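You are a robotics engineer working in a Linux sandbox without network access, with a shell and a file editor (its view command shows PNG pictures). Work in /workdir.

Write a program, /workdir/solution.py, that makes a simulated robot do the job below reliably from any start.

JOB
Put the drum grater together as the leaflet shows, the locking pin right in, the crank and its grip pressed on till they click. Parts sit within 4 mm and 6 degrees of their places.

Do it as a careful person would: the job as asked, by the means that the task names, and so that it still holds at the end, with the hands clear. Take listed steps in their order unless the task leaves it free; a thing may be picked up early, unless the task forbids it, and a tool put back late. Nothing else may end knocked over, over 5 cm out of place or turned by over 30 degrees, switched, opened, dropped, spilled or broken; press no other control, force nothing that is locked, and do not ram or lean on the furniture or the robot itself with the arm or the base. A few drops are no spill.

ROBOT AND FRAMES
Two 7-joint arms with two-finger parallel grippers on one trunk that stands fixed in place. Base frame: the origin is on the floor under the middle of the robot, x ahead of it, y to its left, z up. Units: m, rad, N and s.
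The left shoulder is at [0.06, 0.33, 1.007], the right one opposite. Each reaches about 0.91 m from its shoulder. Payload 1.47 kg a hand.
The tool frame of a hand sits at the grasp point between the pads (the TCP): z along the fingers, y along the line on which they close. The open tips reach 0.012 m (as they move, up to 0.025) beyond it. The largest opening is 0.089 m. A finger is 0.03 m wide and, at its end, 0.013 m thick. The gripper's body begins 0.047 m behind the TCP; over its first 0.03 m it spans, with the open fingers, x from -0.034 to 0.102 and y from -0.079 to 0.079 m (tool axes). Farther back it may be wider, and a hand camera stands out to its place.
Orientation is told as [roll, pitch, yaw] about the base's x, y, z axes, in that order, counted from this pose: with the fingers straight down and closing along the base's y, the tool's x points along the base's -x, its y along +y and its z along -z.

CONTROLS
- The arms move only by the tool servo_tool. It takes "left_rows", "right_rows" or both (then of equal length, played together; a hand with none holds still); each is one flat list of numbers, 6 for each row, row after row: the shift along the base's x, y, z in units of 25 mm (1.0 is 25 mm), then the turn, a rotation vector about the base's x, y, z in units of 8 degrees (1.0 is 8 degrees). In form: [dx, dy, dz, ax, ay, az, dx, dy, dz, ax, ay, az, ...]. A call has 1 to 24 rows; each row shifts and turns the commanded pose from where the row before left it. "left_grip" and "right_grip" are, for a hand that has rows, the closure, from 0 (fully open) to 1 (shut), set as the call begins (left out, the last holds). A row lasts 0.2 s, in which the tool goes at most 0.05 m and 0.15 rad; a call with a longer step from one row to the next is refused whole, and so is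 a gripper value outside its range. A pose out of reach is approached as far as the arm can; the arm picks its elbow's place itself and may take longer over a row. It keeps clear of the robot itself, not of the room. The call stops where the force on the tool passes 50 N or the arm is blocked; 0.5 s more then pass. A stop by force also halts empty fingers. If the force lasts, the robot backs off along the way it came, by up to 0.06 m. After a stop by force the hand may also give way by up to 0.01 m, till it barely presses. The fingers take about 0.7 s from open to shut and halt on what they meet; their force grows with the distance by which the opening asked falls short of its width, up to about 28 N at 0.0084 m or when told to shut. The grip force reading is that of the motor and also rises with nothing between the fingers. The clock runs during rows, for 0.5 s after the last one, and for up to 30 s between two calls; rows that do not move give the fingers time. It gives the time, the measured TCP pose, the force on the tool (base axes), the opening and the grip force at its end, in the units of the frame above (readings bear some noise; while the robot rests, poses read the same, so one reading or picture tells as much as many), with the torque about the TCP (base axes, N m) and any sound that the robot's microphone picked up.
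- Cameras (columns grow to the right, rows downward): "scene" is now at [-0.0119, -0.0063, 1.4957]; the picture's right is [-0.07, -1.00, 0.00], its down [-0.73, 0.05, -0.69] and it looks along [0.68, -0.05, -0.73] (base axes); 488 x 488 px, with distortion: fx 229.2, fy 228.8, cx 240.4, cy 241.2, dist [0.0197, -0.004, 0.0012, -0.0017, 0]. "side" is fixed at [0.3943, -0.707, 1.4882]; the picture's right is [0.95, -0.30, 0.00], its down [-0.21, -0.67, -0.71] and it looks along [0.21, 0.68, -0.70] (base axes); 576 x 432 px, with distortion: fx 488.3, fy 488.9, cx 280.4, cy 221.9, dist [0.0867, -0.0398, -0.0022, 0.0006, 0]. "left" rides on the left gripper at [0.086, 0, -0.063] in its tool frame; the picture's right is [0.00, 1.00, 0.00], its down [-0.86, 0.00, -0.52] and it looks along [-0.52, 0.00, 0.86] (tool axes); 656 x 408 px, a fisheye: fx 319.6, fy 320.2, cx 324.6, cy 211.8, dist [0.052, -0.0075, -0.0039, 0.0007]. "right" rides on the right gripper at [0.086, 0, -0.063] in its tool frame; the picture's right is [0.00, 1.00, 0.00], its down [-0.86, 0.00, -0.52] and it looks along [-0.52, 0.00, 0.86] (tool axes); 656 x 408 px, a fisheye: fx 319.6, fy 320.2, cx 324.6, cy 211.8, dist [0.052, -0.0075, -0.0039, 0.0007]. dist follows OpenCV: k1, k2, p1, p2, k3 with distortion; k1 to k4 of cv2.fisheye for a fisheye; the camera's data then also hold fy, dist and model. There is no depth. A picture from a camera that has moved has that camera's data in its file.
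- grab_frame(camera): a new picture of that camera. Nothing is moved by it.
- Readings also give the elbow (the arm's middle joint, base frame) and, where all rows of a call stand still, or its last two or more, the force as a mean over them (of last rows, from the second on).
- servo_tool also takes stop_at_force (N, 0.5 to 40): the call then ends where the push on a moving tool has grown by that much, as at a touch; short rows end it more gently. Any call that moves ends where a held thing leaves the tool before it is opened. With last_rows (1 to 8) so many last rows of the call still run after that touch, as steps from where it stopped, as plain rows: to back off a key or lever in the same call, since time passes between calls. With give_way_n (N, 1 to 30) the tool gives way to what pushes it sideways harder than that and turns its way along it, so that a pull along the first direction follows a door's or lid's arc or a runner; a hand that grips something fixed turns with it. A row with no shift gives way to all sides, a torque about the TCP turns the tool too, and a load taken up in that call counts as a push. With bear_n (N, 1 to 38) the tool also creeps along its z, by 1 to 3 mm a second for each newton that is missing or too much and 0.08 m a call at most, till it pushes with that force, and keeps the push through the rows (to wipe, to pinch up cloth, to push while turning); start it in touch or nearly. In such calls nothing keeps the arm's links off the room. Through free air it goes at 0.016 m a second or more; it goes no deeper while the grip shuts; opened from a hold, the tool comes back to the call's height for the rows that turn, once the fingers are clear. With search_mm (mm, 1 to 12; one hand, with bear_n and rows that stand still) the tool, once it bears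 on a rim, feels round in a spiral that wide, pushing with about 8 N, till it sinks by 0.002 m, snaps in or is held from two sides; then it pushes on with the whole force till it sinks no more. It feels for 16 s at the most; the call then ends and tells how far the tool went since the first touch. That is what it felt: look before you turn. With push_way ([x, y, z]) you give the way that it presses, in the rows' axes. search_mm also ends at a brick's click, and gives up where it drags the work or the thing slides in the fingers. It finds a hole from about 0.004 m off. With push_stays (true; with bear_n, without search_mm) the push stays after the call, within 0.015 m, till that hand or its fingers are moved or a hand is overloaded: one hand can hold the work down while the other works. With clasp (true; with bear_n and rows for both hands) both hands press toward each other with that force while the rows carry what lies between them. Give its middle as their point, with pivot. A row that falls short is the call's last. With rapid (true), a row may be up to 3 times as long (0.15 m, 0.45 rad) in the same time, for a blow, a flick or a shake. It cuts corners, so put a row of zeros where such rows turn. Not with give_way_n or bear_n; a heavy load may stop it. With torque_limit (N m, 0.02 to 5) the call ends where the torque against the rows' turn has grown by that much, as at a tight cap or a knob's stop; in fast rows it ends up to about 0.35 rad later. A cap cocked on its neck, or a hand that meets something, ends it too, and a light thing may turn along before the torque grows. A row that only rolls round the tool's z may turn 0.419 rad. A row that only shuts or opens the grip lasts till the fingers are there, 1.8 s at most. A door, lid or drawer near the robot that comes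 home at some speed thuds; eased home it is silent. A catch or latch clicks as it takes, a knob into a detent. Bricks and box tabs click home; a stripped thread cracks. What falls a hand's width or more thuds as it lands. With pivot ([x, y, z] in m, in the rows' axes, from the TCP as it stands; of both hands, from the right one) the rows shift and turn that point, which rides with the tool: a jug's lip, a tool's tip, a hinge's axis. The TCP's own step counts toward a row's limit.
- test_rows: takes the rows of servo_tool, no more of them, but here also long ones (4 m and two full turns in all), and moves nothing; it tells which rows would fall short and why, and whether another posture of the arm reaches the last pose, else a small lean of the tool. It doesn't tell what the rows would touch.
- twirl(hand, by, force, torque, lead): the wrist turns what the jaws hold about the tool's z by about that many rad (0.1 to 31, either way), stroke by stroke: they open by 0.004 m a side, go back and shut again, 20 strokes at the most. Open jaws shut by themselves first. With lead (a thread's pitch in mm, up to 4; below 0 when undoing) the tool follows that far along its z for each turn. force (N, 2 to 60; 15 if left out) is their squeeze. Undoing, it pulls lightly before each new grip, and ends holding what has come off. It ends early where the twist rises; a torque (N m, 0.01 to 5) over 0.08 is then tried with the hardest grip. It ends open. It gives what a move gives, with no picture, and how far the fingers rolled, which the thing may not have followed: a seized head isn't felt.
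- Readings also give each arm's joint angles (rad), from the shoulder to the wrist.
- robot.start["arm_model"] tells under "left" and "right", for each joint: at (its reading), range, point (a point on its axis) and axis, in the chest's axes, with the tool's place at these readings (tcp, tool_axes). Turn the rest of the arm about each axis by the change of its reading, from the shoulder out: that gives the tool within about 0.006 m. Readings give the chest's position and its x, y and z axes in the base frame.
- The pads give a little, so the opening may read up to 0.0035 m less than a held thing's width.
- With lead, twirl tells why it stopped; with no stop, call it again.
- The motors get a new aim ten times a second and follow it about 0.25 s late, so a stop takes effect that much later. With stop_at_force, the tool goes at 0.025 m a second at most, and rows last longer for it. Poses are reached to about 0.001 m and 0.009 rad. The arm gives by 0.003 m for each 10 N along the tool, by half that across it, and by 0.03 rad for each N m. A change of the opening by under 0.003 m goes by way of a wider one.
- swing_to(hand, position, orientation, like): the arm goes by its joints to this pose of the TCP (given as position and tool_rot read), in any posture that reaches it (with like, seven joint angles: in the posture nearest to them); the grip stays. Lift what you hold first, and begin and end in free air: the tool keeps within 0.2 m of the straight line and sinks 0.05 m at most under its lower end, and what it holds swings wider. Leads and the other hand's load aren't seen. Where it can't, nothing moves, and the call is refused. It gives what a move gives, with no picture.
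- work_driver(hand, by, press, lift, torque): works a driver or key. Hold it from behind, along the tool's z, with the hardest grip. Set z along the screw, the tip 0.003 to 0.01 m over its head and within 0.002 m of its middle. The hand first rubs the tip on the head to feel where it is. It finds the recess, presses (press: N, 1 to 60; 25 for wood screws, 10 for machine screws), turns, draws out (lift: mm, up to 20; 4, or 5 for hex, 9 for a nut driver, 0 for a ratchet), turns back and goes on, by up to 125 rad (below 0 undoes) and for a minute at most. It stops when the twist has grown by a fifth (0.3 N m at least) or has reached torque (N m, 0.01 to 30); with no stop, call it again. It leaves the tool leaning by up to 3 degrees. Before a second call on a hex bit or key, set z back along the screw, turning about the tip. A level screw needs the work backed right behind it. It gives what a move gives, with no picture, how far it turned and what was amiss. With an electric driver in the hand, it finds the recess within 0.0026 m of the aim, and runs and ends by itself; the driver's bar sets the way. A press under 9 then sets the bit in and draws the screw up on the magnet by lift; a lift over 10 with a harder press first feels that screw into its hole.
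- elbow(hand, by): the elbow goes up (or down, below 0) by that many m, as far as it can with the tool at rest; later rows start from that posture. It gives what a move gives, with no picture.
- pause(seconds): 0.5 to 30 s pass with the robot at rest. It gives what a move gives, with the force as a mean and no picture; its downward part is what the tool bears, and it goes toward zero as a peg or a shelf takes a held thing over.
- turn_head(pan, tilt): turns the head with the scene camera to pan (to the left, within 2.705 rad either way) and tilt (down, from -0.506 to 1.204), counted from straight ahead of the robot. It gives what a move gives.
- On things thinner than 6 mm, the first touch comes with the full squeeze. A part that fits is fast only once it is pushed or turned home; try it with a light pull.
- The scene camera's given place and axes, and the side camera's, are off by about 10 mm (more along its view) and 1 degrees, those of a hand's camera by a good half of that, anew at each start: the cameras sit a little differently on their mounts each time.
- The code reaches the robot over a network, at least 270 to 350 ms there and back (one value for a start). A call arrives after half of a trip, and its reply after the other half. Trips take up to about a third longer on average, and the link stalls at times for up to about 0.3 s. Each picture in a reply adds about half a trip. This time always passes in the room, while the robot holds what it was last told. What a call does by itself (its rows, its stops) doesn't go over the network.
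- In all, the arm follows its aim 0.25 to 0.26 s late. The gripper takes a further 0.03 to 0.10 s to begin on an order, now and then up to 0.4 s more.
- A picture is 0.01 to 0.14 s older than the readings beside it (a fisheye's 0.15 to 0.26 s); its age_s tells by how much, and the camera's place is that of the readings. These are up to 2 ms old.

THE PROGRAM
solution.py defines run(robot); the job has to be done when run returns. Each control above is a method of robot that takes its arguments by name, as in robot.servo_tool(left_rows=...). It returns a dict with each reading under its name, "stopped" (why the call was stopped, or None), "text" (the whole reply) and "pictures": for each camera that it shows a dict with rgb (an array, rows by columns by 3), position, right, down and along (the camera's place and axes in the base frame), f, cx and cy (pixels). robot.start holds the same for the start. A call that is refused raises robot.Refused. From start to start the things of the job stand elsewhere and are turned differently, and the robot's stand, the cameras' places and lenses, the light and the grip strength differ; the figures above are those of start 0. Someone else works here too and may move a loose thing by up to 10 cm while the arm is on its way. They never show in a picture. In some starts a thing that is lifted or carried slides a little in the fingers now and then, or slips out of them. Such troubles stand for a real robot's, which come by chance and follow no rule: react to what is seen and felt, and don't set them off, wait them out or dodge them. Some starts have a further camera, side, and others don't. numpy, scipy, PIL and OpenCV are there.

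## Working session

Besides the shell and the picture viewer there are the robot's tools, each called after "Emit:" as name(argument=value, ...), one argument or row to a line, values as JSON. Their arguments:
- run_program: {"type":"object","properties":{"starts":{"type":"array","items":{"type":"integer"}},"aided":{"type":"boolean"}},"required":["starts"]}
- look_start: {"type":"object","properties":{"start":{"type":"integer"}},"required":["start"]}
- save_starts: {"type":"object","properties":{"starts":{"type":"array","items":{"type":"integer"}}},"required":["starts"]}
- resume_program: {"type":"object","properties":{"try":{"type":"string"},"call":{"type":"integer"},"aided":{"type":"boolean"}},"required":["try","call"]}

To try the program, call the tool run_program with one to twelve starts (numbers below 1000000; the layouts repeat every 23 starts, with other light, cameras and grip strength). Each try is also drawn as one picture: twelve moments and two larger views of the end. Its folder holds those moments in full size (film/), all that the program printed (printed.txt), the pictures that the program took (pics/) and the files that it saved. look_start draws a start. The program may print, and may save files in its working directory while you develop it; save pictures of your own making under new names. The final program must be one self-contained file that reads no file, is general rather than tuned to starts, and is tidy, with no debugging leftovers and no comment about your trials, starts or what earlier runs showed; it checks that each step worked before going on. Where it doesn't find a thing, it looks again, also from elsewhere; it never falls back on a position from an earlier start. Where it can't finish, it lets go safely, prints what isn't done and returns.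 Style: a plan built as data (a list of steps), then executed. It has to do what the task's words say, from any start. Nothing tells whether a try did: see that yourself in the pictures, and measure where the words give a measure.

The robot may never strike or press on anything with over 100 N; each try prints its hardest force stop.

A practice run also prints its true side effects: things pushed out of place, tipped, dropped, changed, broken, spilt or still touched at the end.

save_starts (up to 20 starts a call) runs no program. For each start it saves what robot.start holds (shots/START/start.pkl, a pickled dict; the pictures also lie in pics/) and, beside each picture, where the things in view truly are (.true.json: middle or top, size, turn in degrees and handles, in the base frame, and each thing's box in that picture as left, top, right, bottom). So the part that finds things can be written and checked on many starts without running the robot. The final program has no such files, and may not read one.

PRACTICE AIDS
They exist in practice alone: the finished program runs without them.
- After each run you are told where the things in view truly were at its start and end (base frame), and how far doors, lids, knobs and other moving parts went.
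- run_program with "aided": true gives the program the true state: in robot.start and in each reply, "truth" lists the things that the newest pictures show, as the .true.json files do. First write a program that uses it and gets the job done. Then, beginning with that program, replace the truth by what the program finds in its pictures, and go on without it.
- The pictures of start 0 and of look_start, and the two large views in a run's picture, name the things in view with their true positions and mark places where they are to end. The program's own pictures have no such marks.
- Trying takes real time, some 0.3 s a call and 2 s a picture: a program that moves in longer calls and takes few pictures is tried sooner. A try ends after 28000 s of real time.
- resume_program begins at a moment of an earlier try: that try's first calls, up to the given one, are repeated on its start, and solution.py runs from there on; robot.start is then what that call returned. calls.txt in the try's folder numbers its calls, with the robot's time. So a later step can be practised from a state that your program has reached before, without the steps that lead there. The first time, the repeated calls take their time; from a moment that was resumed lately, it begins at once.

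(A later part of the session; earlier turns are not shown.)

```bash
cd /workdir; cat src/f_*.py src/g_*.py
```

```text
# ------------------------------------------------------------------- scene

TRAYS = ("left tray", "right tray")
SURE = 0.6
SEATED = 0.48
BELIEVABLE = 0.42
PLAUSIBLE = 0.33
LEANING = (20, 20, 8, 10, 10, 20)
LEANS = [np.eye(4)] + [tip(degrees) for tip in (rx, ry) for degrees in (20, -20, 40, -40)]
SLIDES = ([at(x, 0, z) for x, z in ((0, 0), (6, 0), (-6, 0), (0, 6), (0, -5), (0, 12))]
          + [ry(pitch) for pitch in (8, -8, 18, -18)])
SKEWS = [at(0, 0, z) @ rx(roll) @ ry(pitch) for z in (0, 6) for roll, pitch in (
    (0, 0), (8, 0), (-8, 0), (16, 0), (-16, 0), (24, 0), (-24, 0), (0, 30), (0, -30), (0, 45), (0, -45))]


def shape_of(name):
    return SHAPES[name.split()[-1]]


def nearest_views(views, point, count=5):
    showing = [view for view in views if view.shows(view.pixel(point[None]))[0]] or views
    return sorted(showing, key=lambda view: length(view.eye - point))[:count]


def merit(part, guess):
    """How well a guess bears out the part's edges and colour; nothing if there is none, or it sinks into the table."""
    if guess.pose is None or part.bottom(guess.pose) < TABLE - 5 * MM:
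        return 0
    return guess.score * (0.5 + 0.5 * min(1, tinted(part, guess.pose, guess.views) / 0.7))


class Scene:
    """Where everything is believed to be.

    poses: the things on the table; views: the pictures that showed them there; seats: the fitted parts,
    in the foot's frame; marks: the first sightings, which the cameras are calibrated on;
    handled: the parts that may no longer lie the way they were laid out; whereabouts: the poses that parts last had.
    """

    def __init__(self, mounts):
        self.mounts = mounts
        self.poses = {}
        self.views = {}
        self.seats = {}
        self.marks = {}
        self.handled = set()
        self.whereabouts = {}
        self.close_ups = Counter()
        self.footprints = []
        self.cradles = []

    def loose(self):
        return [name for name in PARTS if name in self.poses and name != "foot" and name not in self.seats]

    def pose(self, name):
        return self.poses["foot"] @ self.seats[name] if name in self.seats else self.poses[name]

    def clouds(self, skip=()):
        clouds = {name: apply(self.pose(name), shape_of(name).cloud)
                  for name in {*self.poses, *self.seats} if name not in skip}
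        return {name: cloud[cloud[:, 2] > TABLE + 2 * TRAY_FLOOR] if name in TRAYS else cloud
                for name, cloud in clouds.items()}

    def beyond_rim(self, places):
        """The distance of places from the nearest tray's rim; below 0 on a tray."""
        distances = []
        for name in TRAYS:
            pose = self.poses[name]
            outside = np.abs((places - pose[:2, 3]) @ pose[:2, :2]) - [0.111, 0.151]
            distances.append(np.linalg.norm(np.maximum(outside, 0), axis=-1) + np.minimum(outside.max(-1), 0))
        return np.min(distances, 0) - 0.017

    def floor(self, places):
        return TABLE + TRAY_FLOOR * (self.beyond_rim(places) < 0)

    def on_table(self, places):
        """How far places lie inside the hull of all that was seen standing on the table."""
        hull = cv2.convexHull(np.vstack(self.footprints).astype(np.float32))
        return np.array([cv2.pointPolygonTest(hull, (float(x), float(y)), True) for x, y in places])

    def covers(self, skip, held=()):
        """The triangles that may hide a part: the assembly's, and those of held (name, pose) pairs."""
        pairs = [(name, self.pose(name)) for name in ("foot", *self.seats) if name not in skip] + list(held)
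        return np.vstack([apply(pose, SHAPES[name].triangles) for name, pose in pairs if not SHAPES[name].clear]
                         + [np.zeros((0, 3, 3))])

    def take_in(self, views):
        """Finds the trays, the leaflet and the foot, and calibrates the cameras on them."""
        atlas = Atlas(views, (0.3, -0.75), (1.15, 0.65), 5 * MM)
        level, ahead = np.zeros(atlas.size, int), atlas.places()[..., 0]
        trays = [pose for _, pose in atlas.match(SHAPES["tray"], UPRIGHT, 180, level, ahead < 0.95, 2)]
        behind = ahead - np.mean([pose[0, 3] for pose in trays]) - 0.24
        found = dict(zip(TRAYS, sorted(trays, key=lambda pose: -pose[1, 3])))
        found["foot"] = atlas.match(SHAPES["foot"], UPRIGHT, 360, level, behind < -0.03, 1)[0][1]
        guesses = {name: Guess(shape_of(name), pose, views) for name, pose in found.items()}
        fit(list(guesses.values()), (8, 8, 6, 4, 3, 2, 1.5), self.mounts)
        pose = atlas.match(SHAPES["leaflet"], rz(-20), 40, level, np.abs(behind) < 0.13, 1)[0][1]
        guesses["leaflet"] = Guess(SHAPES["leaflet"], pose, views)
        fit([guesses["leaflet"]], (8, 6, 4, 3, 2))
        for view in views:
            view.remask()
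        for name, guess in guesses.items():
            if guess.score < BELIEVABLE:
                raise Setback(f"the {name} was not found")
        for name, guess in guesses.items():
            self.poses[name], self.views[name] = guess.pose, views

    def calibrate(self, views):
        """Refines the cameras and all poses together, and notes the table's known extent."""
        self.marks = {name: Guess(shape_of(name), pose, nearest_views(views, pose[:3, 3], 8))
                      for name, pose in self.poses.items() if name != "leaflet"}
        fit(list(self.marks.values()), (2, 1.5, 1.1, 0.9), self.mounts)
        for name, guess in self.marks.items():
            self.poses[name] = guess.pose
            cloud = apply(guess.pose, guess.shape.cloud)
            self.footprints.append(cloud[cloud[:, 2] < TABLE + 0.015, :2])
        self.footprints.append(apply(self.poses["leaflet"], np.array([[0, -0.21, 0], [0, 0.21, 0]]))[:, :2])
        self.cradles = [self.poses[name][:2, 3] for name in ("drum", "grip") if name in self.poses]

    def recalibrate(self, name, view):
        """Adds one of a camera's first near views to the calibration, if its part has not moved yet."""
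        mark = self.marks.get(name)
        if mark and self.close_ups[view.hand] < 3 and apart(mark.pose, self.poses[name])[0] < 3 * MM:
            self.close_ups[view.hand] += 1
            mark.views.append(view)
            fit(list(self.marks.values()), (3, 2, 1.3, 0.9), self.mounts)

    def atlas(self, views, around=None, reach=0.15):
        far = self.poses["leaflet"][0, 3] + 0.1
        low, high = ((0.33, -0.72), (far, 0.66)) if around is None else (around[:2] - reach, around[:2] + reach)
        return Atlas(views, low, high, 2.5 * MM)

    def candidates(self, name, atlas, rests, lifts=(0,), count=6, margin=np.inf):
        """Poses in which the part might lie in one of these ways, best first.

        lifts: how many of the atlas's layers it may lie above the table or tray;
        margin: how far it may lie outside the table's known extent, unless it shows its colour.
        """
        part, places = PARTS[name], np.dstack([atlas.places(), np.zeros(atlas.size)])
        local = apply(inv(self.poses["leaflet"]), places)
        allowed = (local[..., 0] < 0) | (np.abs(local[..., 1]) > 0.21)
        floors = (self.beyond_rim(places[..., :2]) < 0).astype(int)
        if part.colour:
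            painted = sum(atlas.painted(part.colour, TABLE + height) > 0.45 for height in (0.012, 0.028, 0.05, 0.08))
            allowed &= cv2.dilate(painted.astype(np.uint8), np.ones((15, 15))) > 0
        if margin < np.inf and part.colour in (None, "grey"):
            allowed &= self.on_table(places[..., :2].reshape(-1, 2)).reshape(atlas.size) > -margin
        found = [match for (rest, span), lift in itertools.product(rests, lifts)
                 for match in atlas.match(part.shape, rest, span, np.maximum(floors, lift), allowed, count)]
        return [pose for score, pose in sorted(found, key=lambda match: -match[0]) if score > 0]

    def best_fit(self, name, poses, views, slack=Guess.slack):
        """The best of these poses once fitted, with the part's doubles ruled in or out."""
        part = PARTS[name]

        def fitted(guesses, blurs):
            for guess in guesses:
                fit([guess], blurs)
                guess.pose = part.levelled(guess.pose)
            return sorted(guesses, key=lambda guess: -merit(part, guess))

        guesses = [Guess(part.shape, pose, nearest_views(views, apply(pose, part.shape.middle)), slack)
                   for pose in poses]
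        if not guesses:
            return Guess(part.shape, None, [])
        if slack is LEANING:
            guesses = fitted(guesses, (6, 4, 3))[:10]
        best = fitted(guesses, (4, 2.5, 1.5, 1))[0]
        lowest_allowed = part.bottom(best.pose) - 5 * MM
        doubles = [pose for pose in (best.pose @ turned for turned in part.doubles) if pose[2, 2] > -0.7
                   and 0 < part.bottom(pose) - lowest_allowed < (np.inf if slack is LEANING else 10 * MM)]
        if not doubles:
            return best
        return max(fitted([replace(best, pose=pose) for pose in (best.pose, *doubles)], (2, 1.3, 0.9, 0.9)),
                   key=lambda guess: guess.evidence + hollowness(part, guess.pose, guess.views))

    def search(self, name, atlas, poses):
        """The best pose, and its merit, for a part that lies as laid out: at one of these poses or elsewhere."""
        best = self.best_fit(name, poses + self.candidates(name, atlas, PARTS[name].rests), atlas.views)
        return best.pose, merit(PARTS[name], best)

    def search_fallen(self, name, views, poses, near):
        """The same for a part that may have fallen: it may lie flat in any way, or lean on something near."""
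        part, ways = PARTS[name], PARTS[name].rests + PARTS[name].falls
        known = [(shape_of(other), self.pose(other)) for other in {*self.poses, *self.seats} - {name}]
        blind = [view.blind_to(known) for view in views]
        poses = poses + self.candidates(name, self.atlas(blind, None if views[1:] else near), ways, margin=0.035)
        flat = self.best_fit(name, poses, blind)
        if views[1:] and merit(part, flat) < 0.68:
            leans = [(part.resting(lean @ way), 360) for way, _ in ways for lean in LEANS]
            poses = poses[:8] + self.candidates(name, self.atlas(blind, near), leans, range(0, 18, 3), 1, 0.035)[:70]
        else:
            poses = poses[:1] + [flat.pose] * bool(poses)
        leaning = self.best_fit(name, poses, blind, LEANING)
        best = leaning if merit(part, leaning) > merit(part, flat) + 0.03 else flat
        if best.pose is None:
            return None, 0
        whole = replace(best, views=nearest_views(views, best.centre))
        fit([whole], (2, 1.3, 1))
        return whole.pose, (2 * merit(part, best) + merit(part, whole)) / 3

    def find_parts(self, atlas):
        """Finds the loose parts, first those that lie as they were laid out, and gives each find's merit."""
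        names = [name for name in PARTS if name != "foot" and name not in self.seats]
        before = {name: [self.lose(name, self.poses[name])] if name in self.poses else [] for name in names}
        merits = {}
        for name in names:
            self.views[name] = atlas.views
            if name not in self.handled:
                pose, belief = self.search(name, atlas, before[name])
                if belief > (SURE if self.marks else BELIEVABLE):
                    self.poses[name], merits[name] = pose, belief
        for name in sorted(set(names) - set(merits), key=lambda name: (not before[name], name)):
            near = self.whereabouts.get(name, self.poses["foot"])[:3, 3]
            pose, merits[name] = self.search_fallen(name, atlas.views, before[name], near) if self.marks else (None, 0)
            if merits[name] > (BELIEVABLE if PARTS[name].colour in (None, "grey") else PLAUSIBLE):
                self.poses[name] = pose
                self.handled.add(name)
        return merits

    def lies_at(self, name, pose):
        """Whether a loose part is believed to have about this pose."""
        if name not in self.poses:
            return False
        metres, degrees = apart(pose @ PARTS[name].twin_nearest(pose, self.poses[name]), self.poses[name])
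        return metres < 5 * MM and degrees < 10

    def lose(self, name, pose):
        """Forgets where a loose part lies, but not the pose that it last had."""
        self.poses.pop(name, None)
        self.whereabouts[name] = pose
        return pose

    def in_place(self, name, view):
        """The part's fit to a view where it is believed to lie, and whether that bears the belief out."""
        guess = Guess(SHAPES[name], self.poses[name], [view], slack=(1.5, 1.5, 0.01, 0.01, 0.01, 1.5))
        fit([guess], (5, 3, 2, 1.3, 1))
        return guess, merit(PARTS[name], guess) > PLAUSIBLE and apart(guess.pose, self.poses[name])[0] < 4 * MM

    def confirm(self, name, view):
        """Refines a part's pose from a near view, and tells whether it lies about where it was."""
        part, before = PARTS[name], self.poses[name]
        still, unmoved = self.in_place(name, view)
        if not unmoved or merit(part, still) < SURE:
            finds = [self.search(name, self.atlas([view], before[:3, 3]), [still.pose])]
            if name in self.handled and not unmoved:
                finds.append(self.search_fallen(name, [view], [still.pose], before[:3, 3]))
            pose, belief = max(finds, key=lambda find: find[1])
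            if belief < PLAUSIBLE:
                raise Setback(f"the {name} is not where it was")
            if not unmoved or belief > merit(part, still) + 0.1:
                self.poses[name], self.views[name] = pose, [view]
                return False
        self.recalibrate(name, view)
        self.views[name] = self.views[name] + [view]
        slack = LEANING if name in self.handled and self.views[name][4:] else Guess.slack
        self.poses[name] = self.best_fit(name, [before], self.views[name], slack).pose
        return apart(self.poses[name], before)[1] < 15

    def fit_held(self, name, hold, view):
        """The part's pose in the tool frame, and the fit's merit; it may have slid between the pads."""
        part = PARTS[name]
        pads = np.array([0, 0, tip_depth(view.opening) - 0.012])

        def fitted(slides, slack):
            guesses = [Guess(part.shape, view.tool @ about(pads, slide) @ hold, [view], slack, view.tool[:3, :3],
                             pivot=apply(inv(hold), pads)) for slide in slides]
            fit(guesses, (6, 4, 3, 2, 1.3, 1))
            return max(guesses, key=lambda guess: guess.score)

        best = fitted(SLIDES[:1], (1.5, 0.5, 0.6, 0.7, 1.5, 1))
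        for slides, slack in ((SLIDES, (2, 0.5, 2, 0.7, 2, 1)), (SKEWS, (3, 3, 3, 3, 3, 3))):
            if slides is SLIDES or best.score < 0.5:
                rival = fitted(slides, slack)
                best = rival if rival.score > best.score + 0.05 else best
        return inv(view.tool) @ best.pose, merit(part, best)

    def refit_foot(self, view):
        """Finds the foot again after it was slid to about where it is believed to be."""
        near = [self.poses["foot"] @ about([0.024, 0, 0], rz(yaw)) for yaw in (0, -6, 6)]
        guesses = [Guess(SHAPES["foot"], pose, [view]) for pose in near]
        fit(guesses, (8, 6, 4, 3, 2, 1.3, 1))
        best = max(guesses, key=lambda guess: guess.score)
        if best.score < BELIEVABLE:
            raise Setback("the foot is not where it was slid to")
        self.poses["foot"], self.views["foot"] = best.pose, [view]

    def fit_assembly(self, views, held=(), skip=(), starts=None, slack=(2, 2, 0.01, 0.01, 0.01, 1)):
        """Refines the foot's pose from the foot and all that is on it, and tells whether they show."""
        members = {"foot": np.eye(4), **self.seats}
        shape = Shape(*[apply(seat, rings) for name, seat in members.items() for rings in SHAPES[name].lofts
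                        if name not in skip and not SHAPES[name].clear], step=3.5 * MM)
        guesses = [Guess(shape, pose, views, slack, covers=self.covers(members, held))
                   for pose in starts or [self.poses["foot"]]]
        fit(guesses, (5, 3, 2, 1.3, 1))
        best = max(guesses, key=lambda guess: guess.score)
        if best.score > PLAUSIBLE:
            self.poses["foot"] = best.pose
        return best.score > PLAUSIBLE

    def find_assembly(self, atlas):
        """Searches the atlas for the foot with what is on it."""
        views = nearest_views(atlas.views, self.poses["foot"][:3, 3], 4)
        starts = [self.poses["foot"], *self.candidates("foot", atlas, PARTS["foot"].rests)[:2]]
        if not self.fit_assembly(views, starts=starts, slack=Guess.slack):
            raise Setback("the foot was not found")
        self.views["foot"] = atlas.views

    def measure(self, name, starts, views, play, held=()):
        """The best fit of a part on the assembly, from these poses; play: its freedom in the foot's axes."""
        part, covers = PARTS[name], self.covers([name], held)
        play = play if part.hinge is None else (play[0], 0.5, 0.5, 8, 0.5, 0.5)
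        guesses = [Guess(part.shape, pose, views, play, self.poses["foot"][:3, :3], covers, part.hinge)
                   for pose in starts]
        if len(guesses) > 4:
            fit(guesses, (6, 4))
            guesses = guesses[:1] + sorted(guesses[1:], key=lambda guess: -guess.score)[:3]
        fit(guesses, (4, 3, 2, 1.3, 1))
        return max(guesses, key=lambda guess: guess.score + 0.03 * (guess is guesses[0]))

    def seat(self, step):
        return self.pose(step.on) @ step.seat

    def way(self, step):
        return self.poses["foot"][:3, :3] @ step.way

    def sight_seat(self, step, view, held):
        """Where a view shows the step's seat to be, going by the part that it is on, which may lean."""
        if not self.fit_assembly([view], held):
            raise Setback("the foot is not where it was")
        base = self.measure(step.on, [self.pose(step.on)], [view], (1.2, 1.2, 0.01, 0.2, 0.2, 1.5), held)
        return base.pose @ step.seat if base.score > BELIEVABLE else self.seat(step)

    def sight_part(self, step, views):
        """The pose that fits a part best in its seat or on the way in, how far off it is, and its merit."""
        name, part = step.part, PARTS[step.part]
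        self.fit_assembly(views, [(name, self.seat(step))] * (part.hinge is None), [name])
        seat = self.seat(step)
        starts = [shifted(seat, -self.way(step) * back * MM) for back in range(0, int(step.mouth) + 1, 5)]
        if part.hinge is not None:
            starts = [start @ twin for start in starts[:3:2] for twin in part.twins]
        best = self.measure(name, starts, views, (*np.where(step.way, 2.5, 0.8), 1.5, 1.5, 1.5))
        return best.pose, length(best.centre - replace(best, pose=seat).centre), merit(part, best)

# --------------------------------------------------------------------- rig

FINGERS_DOWN = np.diag([-1.0, 1.0, -1.0])


class Rig:
    """The robot's controls in terms of poses.

    aim: each hand's commanded pose; holds: the width that a hand has between its fingers;
    clicked: the parts that were heard to click.
    """

    def __init__(self, robot):
        self.robot, self.reading = robot, robot.start
        self.holds, self.pressed, self.clicked = {}, None, set()
        self.aim = {hand: self.pose(hand) for hand in HANDS}
        self.mounts = {hand: np.eye(4) for hand in HANDS}

    def pose(self, hand):
        turned = Rotation.from_euler("xyz", self.reading[hand + "_tool_rot"]).as_matrix()
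        return frame(self.reading[hand + "_position"], turned @ FINGERS_DOWN)

    def opening(self, hand):
        return min(OPEN, max(0, self.reading[hand + "_grip_width"]))

    def twist(self, hand):
        return np.degrees(self.reading[hand + "_joint angles"][6])

    def force(self, hand):
        return np.array(self.reading[hand + "_ft_force"])

    def call(self, control, **arguments):
        """Runs a control, and tells whether it was stopped early."""
        try:
            self.reading = getattr(self.robot, control)(**arguments)
        except self.robot.Refused as refusal:
            raise Setback(f"{control} was refused: {refusal}") from None
        if any(text.startswith("heard") and ("snap" in text or "click" in text)
               for text in self.reading["text"].splitlines()):
            self.clicked.add(self.pressed)
        return self.reading["stopped"]

    def listen_for(self, name):
        """From now on a click is taken to be this part's."""
        self.pressed = name
        self.clicked.discard(name)

    def rows(self, hand, poses):
        return [float(value) for before, after in zip([self.aim[hand], *poses], poses)
                for value in np.r_[(after - before)[:3, 3] / 0.025, rotvec(after @ inv(before)) / np.radians(8)]]

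    def follow(self, paths, opening=None, **options):
        """Plays a path for each given hand together, and tells why they stopped, if they did."""
        count = max(len(poses) for poses in paths.values())
        paths = {hand: [*poses, *[poses[-1]] * (count - len(poses))] for hand, poses in paths.items()}
        if opening is not None:
            options.update({hand + "_grip": float(np.clip(1 - opening / OPEN, 0, 1)) for hand in paths})
        for first in range(0, count, 24):
            piece = {hand: poses[first:first + 24] for hand, poses in paths.items()}
            stopped = self.call("servo_tool", **{hand + "_rows": self.rows(hand, piece[hand]) for hand in piece},
                                **options)
            yielding = stopped or "bear_n" in options or "give_way_n" in options
            for hand in HANDS if stopped else piece:
                self.aim[hand] = self.pose(hand) if yielding else piece[hand][-1]
            self.check_holds()
            if stopped:
                return stopped
        return None

    def check_holds(self):
        for hand, width in self.holds.items():
            left = f"({hand} hand): the held thing left" in str(self.reading["stopped"])
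            if left or self.opening(hand) < width - GIVE:
                del self.holds[hand]
                raise Setback(f"the part slipped in the {hand} hand")

    def go(self, hand, goal, step=0.02, **options):
        return self.follow({hand: line(self.aim[hand], goal, step)}, **options)

    def stay(self, hand, rows=1, **options):
        return self.follow({hand: [self.aim[hand]] * rows}, **options)

    def reaches(self, hand, poses):
        picked = np.unique(np.linspace(0, len(poses) - 1, 24).round().astype(int))
        try:
            reply = self.robot.test_rows(**{hand + "_rows": self.rows(hand, [poses[i] for i in picked])})
        except self.robot.Refused:
            return False
        return "fall short" not in reply["text"]

    def raise_elbow(self, hand):
        """Lifts an elbow that has drifted aside, so that the arm stays above what stands beside the robot."""
        _, lean, swivel = self.reading[hand + "_joint angles"][:3]
        if abs(swivel) > 0.7 or abs(np.sin(lean) * np.sin(swivel)) > 0.12:
            self.call("elbow", hand=hand, by=0.3)

    def wound(self, hand):
        return abs(self.reading[hand + "_joint angles"][2]) > 1.6

    def unwind(self, hand, pose):
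        """Takes the pose by the joints, in the arm's plain elbow-up posture, if there is a way."""
        angles = Rotation.from_matrix(pose[:3, :3] @ FINGERS_DOWN).as_euler("xyz")
        with suppress(Setback):
            self.call("swing_to", hand=hand, position=pose[:3, 3].tolist(), orientation=angles.tolist(),
                      like=[0, 0, 0, 1.87, 0, 1.27, float(np.radians(wrist(hand, pose)[1]))])
        self.aim[hand] = self.pose(hand)

    def look(self, *hands):
        """A view from each given hand, once the arms have settled."""
        self.call("pause", seconds=0.5)
        self.check_holds()
        views = []
        for hand in hands:
            self.aim[hand] = self.pose(hand)
            views.append(self.view(hand, self.robot.grab_frame(camera=hand)))
        return views

    def view(self, hand, reply):
        return View(reply["pictures"][hand], hand, self.pose(hand), self.opening(hand), self.mounts)
```

```bash
cd /workdir; cat src/h_*.py
```

```text
# ----------------------------------------------------------------- planner

STANDOFF = 65
LIFT = 0.02


@dataclass
class Move:
    """A hand's way of taking a part to a target; entry leads from there back to where it lines up.

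    final: the target is the part's seat; tips: the part will tip over from there into a rest.
    """
    part: str
    hand: str
    grasp: Grasp
    target: np.ndarray
    entry: np.ndarray
    cost: float = 0
    blockers: set = frozenset()
    sweep: list = ()
    final: bool = False
    tips: bool = False


def backed(poses, millimetres):
    return poses @ at(0, 0, -millimetres)


def hindrance(blockers):
    """The price of moving things out of the way first; it is higher for those that may roll."""
    return sum(15 if PARTS[name].twins is SPINS else 6 for name in blockers)


def worst_strain(hand, *poses):
    return np.max([strain(hand, each) for each in poses], 0)


def cheapest(costs, count):
    return np.argsort(costs)[:min(count, np.isfinite(costs).sum())]


def prospects(part, poses, goals, hands, final):
    """About what it costs to take a part on from each of these poses to the best of the goals."""
    best = np.full(len(poses), np.inf)
    for hand in hands:
        costs = np.where(part.rough & final, np.inf, part.costs + strain(hand, goals[:, None] @ part.tools).min(0))
        usable = cheapest(costs + tilt_cost(part.tools[:, :3, 2] @ poses[0, 2, :3]), 40)
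        picks = poses[:, None] @ part.tools[usable]
        costs = costs[usable] + worst_strain(hand, picks, backed(picks, STANDOFF))
        best = np.minimum(best, costs.min(1, initial=np.inf))
    return best


class Planner:
    """Chooses hands, grasps, spots and routes that are in reach and clear of everything."""

    def __init__(self, scene):
        self.scene = scene
        self.failures = Counter()

    def hits(self, sweep, clouds, close=()):
        """The things that a sweep comes too near; those named close may be passed narrowly."""
        def margin(name):
            return MM * (1.2 if name in close else 15 if name == "leaflet" else 3 if name in TRAYS else 6)
        return {name for name, cloud in clouds.items() if gap(sweep, cloud, margin(name)) < margin(name)}

    def scrapes(self, hand, pose, width):
        return lowest(arm_sweep(hand, [pose], width))[0] < self.scene.floor(pose[:2, 3]) + MM

    def pick_sweep(self, hand, pose, grasp):
        return (arm_sweep(hand, [backed(pose, back) for back in (STANDOFF, 40, 20, 0)], grasp.opening)
                + arm_sweep(hand, [shifted(pose, UP * LIFT)], grasp.width))

    def choose(self, name, pose, targets, prices, entry, hands=HANDS, fixed=(), accept=None, final=False):
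        """The cheapest move of a part from a pose to one of the targets."""
        part, scene = PARTS[name], self.scene
        clouds, assembly = scene.clouds(skip=[name]), ["foot", *scene.seats]
        movable = set(scene.loose()) - {name, *fixed}
        grasps, picks, options = part.grasps, pose @ part.tools, []
        for hand in hands:
            costs = part.costs + worst_strain(hand, picks, backed(picks, STANDOFF), shifted(picks, UP * LIFT))
            costs += [4 * self.failures[hand, id(grasp)] for grasp in grasps]
            costs[part.rough & final] = np.inf
            usable = cheapest(costs + tilt_cost(targets[:, 2, :3] @ part.tools[:, :3, 2].T).min(0), 150)
            places = targets @ part.tools[usable, None]
            twists = np.abs(wrist(hand, places)[1] - wrist(hand, picks[usable, None])[1])
            total = (costs[usable, None] + prices + 0.003 * twists
                     + worst_strain(hand, places, shifted(places, entry), backed(places, 40)))
            options += [(total[g, t], hand, usable[g], t) for g in range(len(usable)) for t in cheapest(total[g], 60)]

        @cache
        def picking(hand, g):
            sweep = self.pick_sweep(hand, picks[g], grasps[g])
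            closing = arm_sweep(hand, [picks[g]], grasps[g].width + (12 if grasps[g].rough else 4) * MM)
            if (self.scrapes(hand, picks[g], grasps[g].width)
                    or gap(sweep[:2] + closing, apply(pose, part.shape.cloud)) < MM):
                return {name}, []
            return self.hits(sweep, clouds, close=assembly), sweep

        best, tried, refused = None, 0, set()
        for cost, hand, g, t in sorted(options):
            if (best and cost >= best.cost) or tried > 400:
                break
            blockers, sweep = picking(hand, g)
            place = targets[t] @ grasps[g].pose
            if t in refused or not blockers <= movable or (best and cost + hindrance(blockers) >= best.cost):
                continue
            tried += 1
            way_in = [shifted(place, entry * share) for share in (0, 0.2, 0.45, 0.7, 1)]
            way_in += [shifted(way_in[-1], UP * 0.04), backed(place, 20), backed(place, 45)]
            arm = arm_sweep(hand, way_in, grasps[g].width + MM)
            load = part_sweep(part.shape, np.array(way_in[:6]) @ inv(grasps[g].pose))
            blockers = (blockers | self.hits(arm, clouds, close=assembly)
                        | self.hits(load, {other: clouds[other] for other in scene.loose() if other != name}))
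            if (not blockers <= movable or (best and cost + hindrance(blockers) >= best.cost)
                    or self.scrapes(hand, place, grasps[g].width)):
                continue
            if accept and not accept(targets[t]):
                refused.add(t)
                tried += 5
                continue
            best = Move(name, hand, grasps[g], targets[t], entry, cost + hindrance(blockers), blockers,
                        sweep + arm + load, final)
        return best

    def to_seat(self, step, pose, twins=None):
        """The move that takes a part from this pose straight to its seat."""
        targets = self.scene.seat(step) @ np.array(twins or PARTS[step.part].twins)
        return self.choose(step.part, pose, targets, 0, -self.scene.way(step) * step.run * MM, step.hands, final=True)

    def spots(self, name, pose, rest, keep_out, tips):
        """Free poses on the table or a tray for a part, with a price for each; what rolls is best kept on a tray."""
        scene = self.scene
        cloud = apply(rest, SHAPES[name].cloud)
        spread = np.hypot(cloud[:, 0], cloud[:, 1])
        base = spread[cloud[:, 2] < 0.012].max() + 0.03 * tips
        places = np.mgrid[0.42:0.8:0.025, -0.55:0.56:0.025].reshape(2, -1).T
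        taken = [points[:, :2] for points in scene.clouds(skip=[name, *TRAYS]).values()]
        room = cKDTree(np.vstack(taken + scene.cradles)).query(places)[0] - spread.max()
        prices = (2 * np.maximum(1 - room / 0.09, 0) ** 2 + 8 * np.maximum(places[:, 0] - 0.62, 0)
                  + 2 * np.linalg.norm(places - pose[:2, 3], axis=1)
                  + 2 * (PARTS[name].twins is SPINS) * (scene.beyond_rim(places) > 0))
        free = (room > 0.02) & (np.abs(scene.beyond_rim(places)) > base + 0.008) & (scene.on_table(places) > base)
        outline = np.vstack([apply(rz(yaw), cloud[::7]) for yaw in range(0, 360, 45)])
        found = []
        for i in sorted(np.flatnonzero(free), key=prices.__getitem__):
            spot = np.r_[places[i], scene.floor(places[i])]
            if len(found) < 50 and all(length(spot - other) > 0.025 + len(found) * MM for other, _ in found) \
                    and gap(keep_out, outline + spot) > 0.015:
                found.append((spot, prices[i]))
        return [(frame(spot) @ rz(yaw) @ rest, price) for spot, price in found for yaw in range(0, 360, 30)]

    def to_spot(self, name, pose, turned, keep_out=(), tips=False, onward=None, **options):
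        """The move that takes a part from this pose and sets it down somewhere free, turned so.

        onward: the goals that it is to go on to from there, the hands for that, and whether that is final.
        """
        spots = self.spots(name, pose, PARTS[name].resting(turned), keep_out, tips)
        if not spots:
            return None
        targets, prices = (np.array(column) for column in zip(*spots))
        if onward:
            prices += prospects(PARTS[name], targets, *onward)
        move = self.choose(name, pose, targets, prices, UP * 0.025, **options)
        return move and replace(move, tips=tips)

    def righting(self, name, pose):
        """The move that stands a fallen part up, or brings it a stage nearer to that."""
        part = PARTS[name]
        for turns, tips in (([rest for rest, _ in part.rests], False), (part.stages, True)):
            moves = [self.to_spot(name, pose, turned, tips=tips) for turned in turns
                     if 20 < angle(turned[2, :3], pose[2, :3]) < 120]
            if any(moves):
                return min(filter(None, moves), key=lambda move: move.cost)
        return None

    def unblocking(self, move, keep_out=(), fixed=()):
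        """The move itself if nothing is in its way, else one that clears the way for it."""
        if not move.blockers:
            return move
        name, keep_out = min(move.blockers), [*keep_out, *move.sweep]
        pose = self.scene.poses[name]
        tips = all(angle(rest[2, :3], pose[2, :3]) > 10 for rest, _ in PARTS[name].rests)
        aside = self.to_spot(name, pose, pose, keep_out, tips, fixed=[*fixed, move.part])
        if aside is None and not fixed:
            aside = self.to_spot(name, pose, pose, keep_out, tips)
        if aside is None:
            self.failures[move.hand, id(move.grasp)] += 2
            raise Setback(f"the {name} is in the way of the {move.part} and can't be moved")
        return self.unblocking(aside, keep_out, [*fixed, move.part])

    def next_move(self, step):
        """The next move towards seating a part: to its seat, or to where it can be taken anew."""
        name, part, pose = step.part, PARTS[step.part], self.scene.poses[step.part]
        move, rests = self.to_seat(step, pose), [rest for rest, _ in part.rests]

        def handy(target):
            onward = self.to_seat(step, target)
            return onward is not None and onward.cost < (5 if move else 9)

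        if move is None or move.cost > 5 + 3 * bool(move.blockers):
            staged = self.to_spot(name, pose, max(rests, key=lambda rest: rest[2, :3] @ pose[2, :3]), accept=handy,
                                  onward=(self.scene.seat(step) @ np.array(part.twins), step.hands, True))
            if staged and (move is None or staged.cost < move.cost):
                move = staged
        turns = [turned for turned in (*rests, *part.stages) if angle(turned[2, :3], pose[2, :3]) > 20]
        if move is None and turns:
            goals = np.array([frame([0.55, y, TABLE]) @ rz(yaw) @ part.resting(turned)
                              for turned in turns for y in (-0.25, 0.25) for yaw in SQUARE])
            move = self.righting(name, pose) or self.to_spot(
                name, pose, pose, onward=(goals, HANDS, False), accept=lambda target: self.righting(name, target))
        if move is None:
            raise Setback(f"no grasp takes the {name} to its place")
        return self.unblocking(move)

    def awkwardness(self, feet, steps):
        """How hard the assembly is for the arms with the foot at these poses."""
        total = np.zeros(len(feet))
        for step in steps:
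            part = PARTS[step.part]
            tools = (step.home @ np.array(part.twins)[:, None] @ part.tools[part.costs == 0]).reshape(-1, 4, 4)
            tools = tools[tools[:, 2, 2] < -0.85]
            lined_up = shifted(tools, np.multiply(step.way, -step.run * MM))
            for hand in step.hands:
                cost = worst_strain(hand, *(feet[:, None] @ way for way in (tools, lined_up, backed(tools, STANDOFF))))
                total += np.minimum(cost.min(1), 12 if len(step.hands) > 1 else 100) / len(step.hands)
        return total

    def work_spots(self, steps):
        """Poses for the foot between the trays, best first, each with its cost."""
        scene, now = self.scene, self.scene.poses["foot"]
        middle = np.mean([scene.poses[name][1, 3] for name in TRAYS])
        feet = [frame([x, middle + y, TABLE]) @ rz(yaw) for x in np.arange(0.48, 0.72, 0.02)
                for y in np.arange(-0.06, 0.061, 0.02) for yaw in (-110, -100, -90, -80, -70)]
        outline = SHAPES["foot"].lofts[0][0]
        feet = [pose for pose in feet if scene.on_table(apply(pose, outline[::3])[:, :2]).min() > -0.005
                and scene.beyond_rim(apply(pose, outline)[:, :2]).min() > 0.02]
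        costs = self.awkwardness(np.array([now] + feet), steps)
        costs[0] += np.inf if abs(heading(now) + 90) > 24 else 0
        costs[1:] += [1.5 + 3 * apart(now, pose)[0] + abs(heading(pose) + 90) / 30 for pose in feet]
        costs += 10 * np.maximum(0.16 - scene.on_table([pose[:2, 3] for pose in [now] + feet]), 0)
        return sorted(zip(costs, [now] + feet), key=lambda spot: spot[0])

    def foot_move(self, steps):
        """The move that slides the foot to a work spot, and its path; None if it stands well."""
        scene, now = self.scene, self.scene.poses["foot"]
        spots = self.work_spots(steps)
        if spots[0][1] is now:
            return None, []
        clouds, movable = scene.clouds(skip=["foot"]), set(scene.loose())
        outline, best = SHAPES["foot"].lofts[0][0], (None, [])
        for grasps in (KEYS, PARTS["foot"].grasps):
            for cost, goal in spots[:25]:
                if grasps is not KEYS:
                    goal = frame(goal[:3, 3], now[:3, :3])
                for via in (goal, frame(goal[:3, 3], now[:3, :3]), frame(now[:3, 3], goal[:3, :3])):
                    path = np.array([now] + line(now, via, 0.008, 0.08) + line(via, goal, 0.008, 0.08))
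                    rims = np.vstack([apply(pose, outline) for pose in path[2:]])[:, :2]
                    if scene.beyond_rim(rims).min() < min(0.008, scene.beyond_rim(apply(now, outline)[:, :2]).min()):
                        continue
                    price = cost + 0.01 * len(path)
                    for hand, grasp in itertools.product(HANDS, grasps):
                        tools = path @ grasp.pose
                        total = price + grasp.cost + 4 * self.failures[hand, id(grasp)] + worst_strain(
                            hand, tools, backed(tools, STANDOFF)).max()
                        if (total >= (best[0].cost if best[0] else np.inf)
                                or np.abs(np.unwrap(wrist(hand, tools)[1], period=360)).max() > 160
                                or grasps is not KEYS and gap(self.pick_sweep(hand, tools[0], grasp)[:2],
                                                              apply(now, SHAPES["foot"].cloud)) < MM):
                            continue
                        sweep = arm_sweep(hand, tools[::3], grasp.opening) + part_sweep(SHAPES["foot"], path[2::2])
                        blockers = self.hits(sweep, clouds) - set(TRAYS)
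                        total += hindrance(blockers) if blockers <= movable else np.inf
                        if total < (best[0].cost if best[0] else np.inf):
                            best = Move("foot", hand, grasp, goal, UP, total, blockers, sweep, True), path
            if best[0]:
                return best
        raise Setback("the foot can't be brought within reach")

    def routes(self, hand, start, twist, goal, opening, load=None):
        """Paths over the things on the table, the one that suits the wrist first; a load is kept low."""
        name, hold = load or (None, None)
        cloud = np.vstack([np.zeros((0, 3)), *self.scene.clouds(skip=[name]).values()])

        def sweep(poses):
            return arm_sweep(hand, poses, opening) + (part_sweep(SHAPES[name], poses @ hold) if load else [])

        overhung = gap(sweep(np.array(line(start, shifted(start, UP * 0.15), 0.02))), cloud) < 2 * MM
        lead = [start, *line(start, backed(start, 50), 0.01)] if overhung else [start]
        start, ends = lead[-1], (lead[-1][2, 3], goal[2, 3])

        def route(long_way):
            poses = np.array([start, *line(start, goal, 0.03 if load else 0.04, 0.135, long_way)])
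            heights = np.full(len(poses), min(ends) if load else max(*ends, TABLE + 0.16))
            order = np.arange(len(poses))
            slope = 2 * length((goal - start)[:2, 3]) / order[-1]
            ramps = slope * np.maximum(np.abs(order - order[:, None]) - 1, 0)
            for _ in range(3):
                poses[:, 2, 3] = heights
                poses = pulled_in(hand, poses)
                rises = rise(sweep(poses), cloud, 0.013 if load else 0.02)
                needed = np.minimum(heights + rises, max(ends) + 0.2) * (rises > 0)
                heights = np.max([heights, ends[0] - slope * order, ends[1] - slope * order[::-1],
                                  *(needed - ramps).T], 0)
                heights = np.minimum(np.maximum.accumulate(heights), np.maximum.accumulate(heights[::-1])[::-1])
            poses[:, 2, 3] = heights
            poses = [*lead[1:], *line(start, poses[0], 0.025), *poses[1:], *line(poses[-1], goal, 0.02)]
            poses = [lead[0], *pulled_in(hand, poses)]
            return [pose for before, after in zip(poses, poses[1:]) for pose in line(before, after, 0.048, 0.145)]

        short = route(False)
        twists = np.unwrap([twist, *wrist(hand, np.array(short))[1]], period=360)
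        if abs(twists[-1]) < 184:
            yield short
        if abs(twists[-1]) > 165:
            yield route(True)
        if abs(twists[-1]) >= 184:
            yield short
```

```bash
cd /workdir; sed -n 1,300p src/i_*.py
```

```text
# --------------------------------------------------------------------- job

@dataclass
class Step:
    """One picture of the leaflet.

    seat: where the part (or the hand that presses) ends, in the frame of the part it goes on;
    way: how it goes in, in the foot's axes;
    run and mouth: mm before the seat where it lines up and where it may first touch;
    force: the push (N) that it may take; play: how far (mm) from its seat it may show;
    until: it is pushed until it is "felt", until it "clicks", or until it is "near" and sinks the rest by itself;
    brace: a part that the other hand holds meanwhile; finish: what the hand does before it lets go;
    eye: the height (mm) from which it is looked at from the side.
    """
    part: str
    action: str = "insert"
    on: str = "foot"
    seat: np.ndarray = None
    way: tuple = (0, 0, -1)
    run: float = 0
    mouth: float = 0
    force: float = 7
    play: float = 4
    hands: tuple = HANDS
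    until: str = "felt"
    brace: str = None
    finish: str = None
    eye: float = 240

    @property
    def home(self):
        """The seat in the foot's frame."""
        return self.seat if self.on == "foot" else STEPS[self.on].home @ self.seat


PLAN = [
    Step("foot", "slide"),
    Step("tub", seat=at(-58, 0, 16), run=40, mouth=6, force=5),
    Step("column", seat=at(24, 0, 16), run=44, mouth=28),
    Step("housing", on="column", seat=at(0, 0, 64), run=48, mouth=32),
    Step("pin", on="housing", seat=at(0, -15, 15.5) @ rz(90), way=(0, 1, 0), run=72, mouth=47),
    Step("drum", on="housing", seat=at(0, 0, 65.6), way=(1, 0, 0), run=126, mouth=82, force=5, play=8,
         hands=("left",)),
    Step("crank", on="drum", seat=at(71, 0, -31.3), way=(-1, 0, 0), run=37, mouth=21, force=10, play=7,
         hands=("right",), until="clicks", brace="drum"),
    Step("grip", on="crank", seat=at(20.4, 0, -31), way=(-1, 0, 0), run=38, mouth=22, play=8,
         hands=("right",), until="clicks", finish="hang_crank"),
    Step("drum right in", "press", on="housing", seat=tool(np.array([-82.5, 0, 99]) * MM, 180), way=(1, 0, 0),
         run=22, mouth=14, force=5, hands=("left",)),
    Step("pin right in", "press", on="housing", seat=tool(np.array([0, -75.5, 31]) * MM, -90, -12), way=(0, 1, 0),
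         run=20, mouth=14, force=5),
    Step("hopper", on="housing", seat=at(0, 0, 107), run=30, mouth=13, force=6, eye=300),
    Step("pusher", on="housing", seat=at(0, 0, 88), run=68, mouth=33, force=5, play=6, until="near", eye=320),
    Step("crank straight down", "plumb", on="housing", seat=at(91, 0, 3.3) @ PARTS["grip"].grasps[0].pose, play=2.5,
         hands=("right",)),
    Step("last look", "check"),
]
STEPS = {step.part: step for step in PLAN}
FITTINGS = [step for step in PLAN if step.action == "insert"]
ATTEMPTS = 6
NUDGES = np.array([(0, 0), (0, 2), (2, 0), (-2, 0), (0, -2), (0, 4), (2, 2), (-2, 2), (2, -2), (-2, -2)]) * MM


def seeing(position, azimuth, tilt):
    """The tool pose that puts the hand's camera at this position."""
    pose = tool((0, 0, 0), azimuth, tilt)
    return shifted(pose, position - (pose @ CAMERA)[:3, 3])


def lookouts(*stations):
    """Poses for both hands, from (x, y, z, azimuth, tilt) of the left camera."""
    return [{hand: seeing(np.array([x, y * SIDE[hand], z]), azimuth * SIDE[hand], tilt) for hand in HANDS}
            for x, y, z, azimuth, tilt in stations]


SURVEYS = [
    lookouts((0.56, 0.15, 1.11, -90, 31), (0.72, 0.15, 1.11, -25, 35), (0.72, 0.42, 1.11, 5, 35),
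             (0.50, 0.42, 1.11, 15, 35)),
    lookouts((0.48, 0.16, 1.08, -70, 25), (0.66, 0.18, 1.1, -70, 31), (0.75, 0.3, 1.08, -10, 40),
             (0.66, 0.52, 1.08, 30, 40), (0.53, 0.33, 1.08, 0, 30)),
]
HOME = SURVEYS[0][-1]


def other(hand):
    return HANDS[1 - HANDS.index(hand)]


class Job:
    """Carries out the steps.

    loads: by hand, the part it holds and that part's pose in the tool frame;
    brought: the parts that were on their way to the assembly; started: those that lie on it but are not home;
    missed: those that the fingers did not find there; passed: the steps done that fit no part.
    """

    def __init__(self, robot):
        self.rig = Rig(robot)
        self.scene = Scene(self.rig.mounts)
        self.planner = Planner(self.scene)
        self.loads = {}
        self.brought = set()
        self.started = set()
        self.missed = set()
        self.passed = set()
        self.setbacks = Counter()
        self.first_views = [self.rig.view(hand, robot.start) for hand in HANDS]

    # moving about

    def route(self, hand, goal, opening, then=()):
        rig = self.rig
        for poses in self.planner.routes(hand, rig.aim[hand], rig.twist(hand), goal, max(opening, rig.opening(hand)),
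                                         self.loads.get(hand)):
            if rig.reaches(hand, [*poses, *then]):
                return poses
        return None

    def unwind(self, hand, twist, opening):
        """Resets the arm's posture, at a place where its upper arm stands upright."""
        rig, aside = self.rig, np.array([0.535, 0.33 * SIDE[hand], 1.02])
        upright = (turn(swing(rig.aim[hand][:3, 2], -UP)) @ rig.aim[hand])[:3, :3]
        retreat = self.route(hand, frame(aside, upright), opening)
        rig.follow({hand: retreat or line(rig.aim[hand], pulled_in(hand, shifted(rig.aim[hand], UP * 0.1)))})
        rig.raise_elbow(hand)
        rig.unwind(hand, tool(aside, SIDE[hand] * np.clip(twist, -140, 140)))

    def checked_route(self, hand, goal, opening, then=()):
        """A route that the arm can follow, if need be after unwinding it."""
        self.rig.raise_elbow(hand)
        poses = None if self.rig.wound(hand) else self.route(hand, goal, opening, then)
        if poses is None:
            self.unwind(hand, wrist(hand, goal)[1], opening)
            poses = self.route(hand, goal, opening, then)
        if poses is None:
            raise Setback(f"the {hand} arm can't get there")
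        return poses

    def travel(self, goals, opening=None, then=()):
        """Takes hands to their goals over everything on the table."""
        paths = {hand: self.checked_route(hand, goal, opening or 0, then) for hand, goal in goals.items()}
        stopped = self.rig.follow(paths, opening)
        for hand, goal in goals.items():
            metres, degrees = apart(self.rig.pose(hand), goal)
            if stopped or metres > 0.02 or degrees > 6:
                raise Setback(f"the {hand} hand did not arrive: {stopped}")

    def go_home(self, *hands):
        away = [hand for hand in hands if apart(self.rig.aim[hand], HOME[hand])[0] > 0.02]
        for hand in away:
            self.travel({hand: HOME[hand]})

    # looking

    def survey(self, stations):
        """Looks the whole table over with both hands, and gives the merit of each loose part's find."""
        scene, views = self.scene, self.first_views
        self.first_views = []
        for goals in stations:
            self.travel(goals, OPEN)
            views += self.rig.look(*HANDS)
        if not scene.marks:
            scene.take_in(views)
            merits = scene.find_parts(scene.atlas(views))
            scene.calibrate(views)
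            return merits
        atlas = scene.atlas(views)
        scene.find_assembly(atlas)
        for step in reversed(FITTINGS):
            uppermost = step.part in scene.seats and all(STEPS[name].on != step.part for name in scene.seats)
            if step.part in self.started or uppermost and not self.inspect(step, views, SEATED):
                scene.lose(step.part, scene.seat(step))
        self.started.clear()
        merits = scene.find_parts(atlas)
        self.find_fitted(views, merits)
        return merits

    def find_fitted(self, views, merits):
        """Looks which parts are on the assembly after all; merits: those of their finds elsewhere."""
        for step in FITTINGS:
            if step.part in self.brought - set(self.scene.seats) and step.on in ("foot", *self.scene.seats):
                least = SURE if step.part in self.missed else SEATED if PARTS[step.part].hinge is None else PLAUSIBLE
                self.inspect(step, views, least, merits.get(step.part, 0))

    def side_views(self, step, *hands):
        """Two views of the step's place on the assembly from each hand's own side."""
        views = []
        for hand, way in itertools.product(hands, (-1, 1)):
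            self.go_home(other(hand))
            end = rz(90 + 90 * SIDE[hand]) @ seeing(np.array([191, 45 * way, step.eye]) * MM, 25 * way, -12)
            self.travel({hand: self.scene.poses["foot"] @ at(24, 0, 0) @ end}, OPEN)
            views += self.rig.look(hand)
        return views

    def inspect(self, step, views, least=PLAUSIBLE, rival=0):
        """Tells whether the views show the part home, and notes if it is partly in.

        least: the merit that this takes; rival: the merit of the part's find as a loose one.
        """
        scene, name = self.scene, step.part
        self.started.discard(name)
        scene.seats.pop(name, None)
        pose, off, belief = scene.sight_part(step, nearest_views(views, scene.seat(step)[:3, 3], 4))
        if belief < least or (belief < rival and not scene.lies_at(name, pose)):
            return False
        if off > step.play * MM or (step.until == "clicks" and name not in self.rig.clicked):
            self.started.add(name)
            scene.poses[name] = pose
            return False
        scene.seats[name] = step.home if PARTS[name].hinge is None else inv(scene.poses["foot"]) @ pose
        scene.poses.pop(name, None)
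        return True

    # handling parts

    def hover(self, hand, pose, grasp):
        """Brings the open hand over a part at this pose."""
        goal = pose @ grasp.pose
        self.travel({hand: backed(goal, STANDOFF)}, grasp.opening, [goal])

    def approach(self, move):
        """Brings the hand over the part, and tells whether the part still lies as the move expects."""
        self.go_home(other(move.hand))
        self.hover(move.hand, self.scene.poses[move.part], move.grasp)
        return self.scene.confirm(move.part, *self.rig.look(move.hand))

    def reach_down(self, hand, goal):
        """Brings the open fingers round a part, and tells whether they got there."""
        rig, start = self.rig, pulled_in(hand, backed(goal, STANDOFF - 10))
        rig.follow({hand: line(rig.aim[hand], start, 0.005, 0.04) + line(start, goal, 0.005)}, stop_at_force=7)
        return apart(rig.pose(hand), goal)[0] < 3.5 * MM

    def key_in(self, hand, goal):
        """Sets the shut fingers into the foot's socket, like a square key, and tells whether they got in."""
        rig = self.rig
        if rig.go(hand, backed(goal, 26), 0.005, stop_at_force=10):
            return False
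        rig.stay(hand, 5, bear_n=15, search_mm=3)
        entered = rig.pose(hand)[2, 3] < goal[2, 3] + 4 * MM
        rig.go(hand, backed(rig.aim[hand], 4), 0.002)
        return entered

    def shut(self, hand, name, pose, grasp):
        """Shuts the fingers on the part at this pose, and tells whether they have it and nothing else."""
        rig = self.rig
        for _ in range(2):
            missed = (inv(rig.pose(hand)) @ pose @ grasp.pose)[:3, 3] * [1, 0, 1]
            rig.stay(hand, opening=0)
            self.scene.handled |= {name} - {"foot"}
            if grasp.fits(rig.opening(hand)):
                self.loads[hand], rig.holds[hand] = (name, frame(missed) @ inv(grasp.pose)), grasp.width
                return True
            rig.stay(hand, opening=grasp.opening)
            rig.go(hand, backed(rig.aim[hand], 1.5))
        return False

    def take(self, move):
        """Takes hold of a loose part. If it is not where it was seen, the hand backs off and finds it again."""
        rig, scene, hand, name, grasp = self.rig, self.scene, move.hand, move.part, move.grasp
        goal = scene.poses[name] @ grasp.pose
        arrived = self.reach_down(hand, goal) if grasp.width else self.key_in(hand, goal)
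        if (arrived and scene.in_place(name, *rig.look(hand))[1]
                and (not grasp.width or self.shut(hand, name, scene.poses[name], grasp))):
            return True
        rig.go(hand, pulled_in(hand, backed(goal, STANDOFF)), 0.01)
        rig.go(hand, pulled_in(hand, shifted(rig.aim[hand], UP * 0.06)), opening=OPEN)
        if scene.confirm(name, *rig.look(hand)):
            self.planner.failures[hand, id(grasp)] += 1
        return False

    def take_fitted(self, hand, name, pose, grasp):
        """Takes hold of a part on the assembly, from just over it."""
        goal = pose @ grasp.pose
        if not (self.reach_down(hand, goal) and self.shut(hand, name, pose, grasp)):
            self.rig.go(hand, backed(goal, STANDOFF), 0.008)
            self.planner.failures[hand, id(grasp)] += 1
            self.missed.add(name)
            raise Setback(f"the fingers did not get round the {name}")

    def carry(self, move):
        """Takes the held part to where it lines up; a level entry is come at from further out, which keeps it low."""
        goal, lead = move.target @ inv(self.loads[move.hand][1]), unit(move.entry) * [0.025, 0.025, 0]
        self.travel({move.hand: shifted(goal, move.entry + lead)}, then=[goal])
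        if length(lead) > MM:
            self.rig.go(move.hand, shifted(goal, move.entry), 0.008, stop_at_force=10)

    def line_up(self, move, step=None):
        """Corrects by sight how the held part stands before its spot, or the step's seat; gives the tool's goal."""
        rig, scene, hand, name = self.rig, self.scene, move.hand, move.part
        target, twin = move.target, step and PARTS[name].twin_nearest(scene.seat(step), move.target)
        for _ in range(3):
            view, = rig.look(hand)
            hold, score = scene.fit_held(name, self.loads[hand][1], view)
            if score < PLAUSIBLE:
                raise Setback(f"the {name} can't be made out in the fingers")
            self.loads[hand] = name, hold
            if step:
                target = scene.sight_seat(step, view, [(name, view.tool @ hold)]) @ twin
            goal = target @ inv(hold)
            metres, degrees = apart(rig.aim[hand], shifted(goal, move.entry))
```

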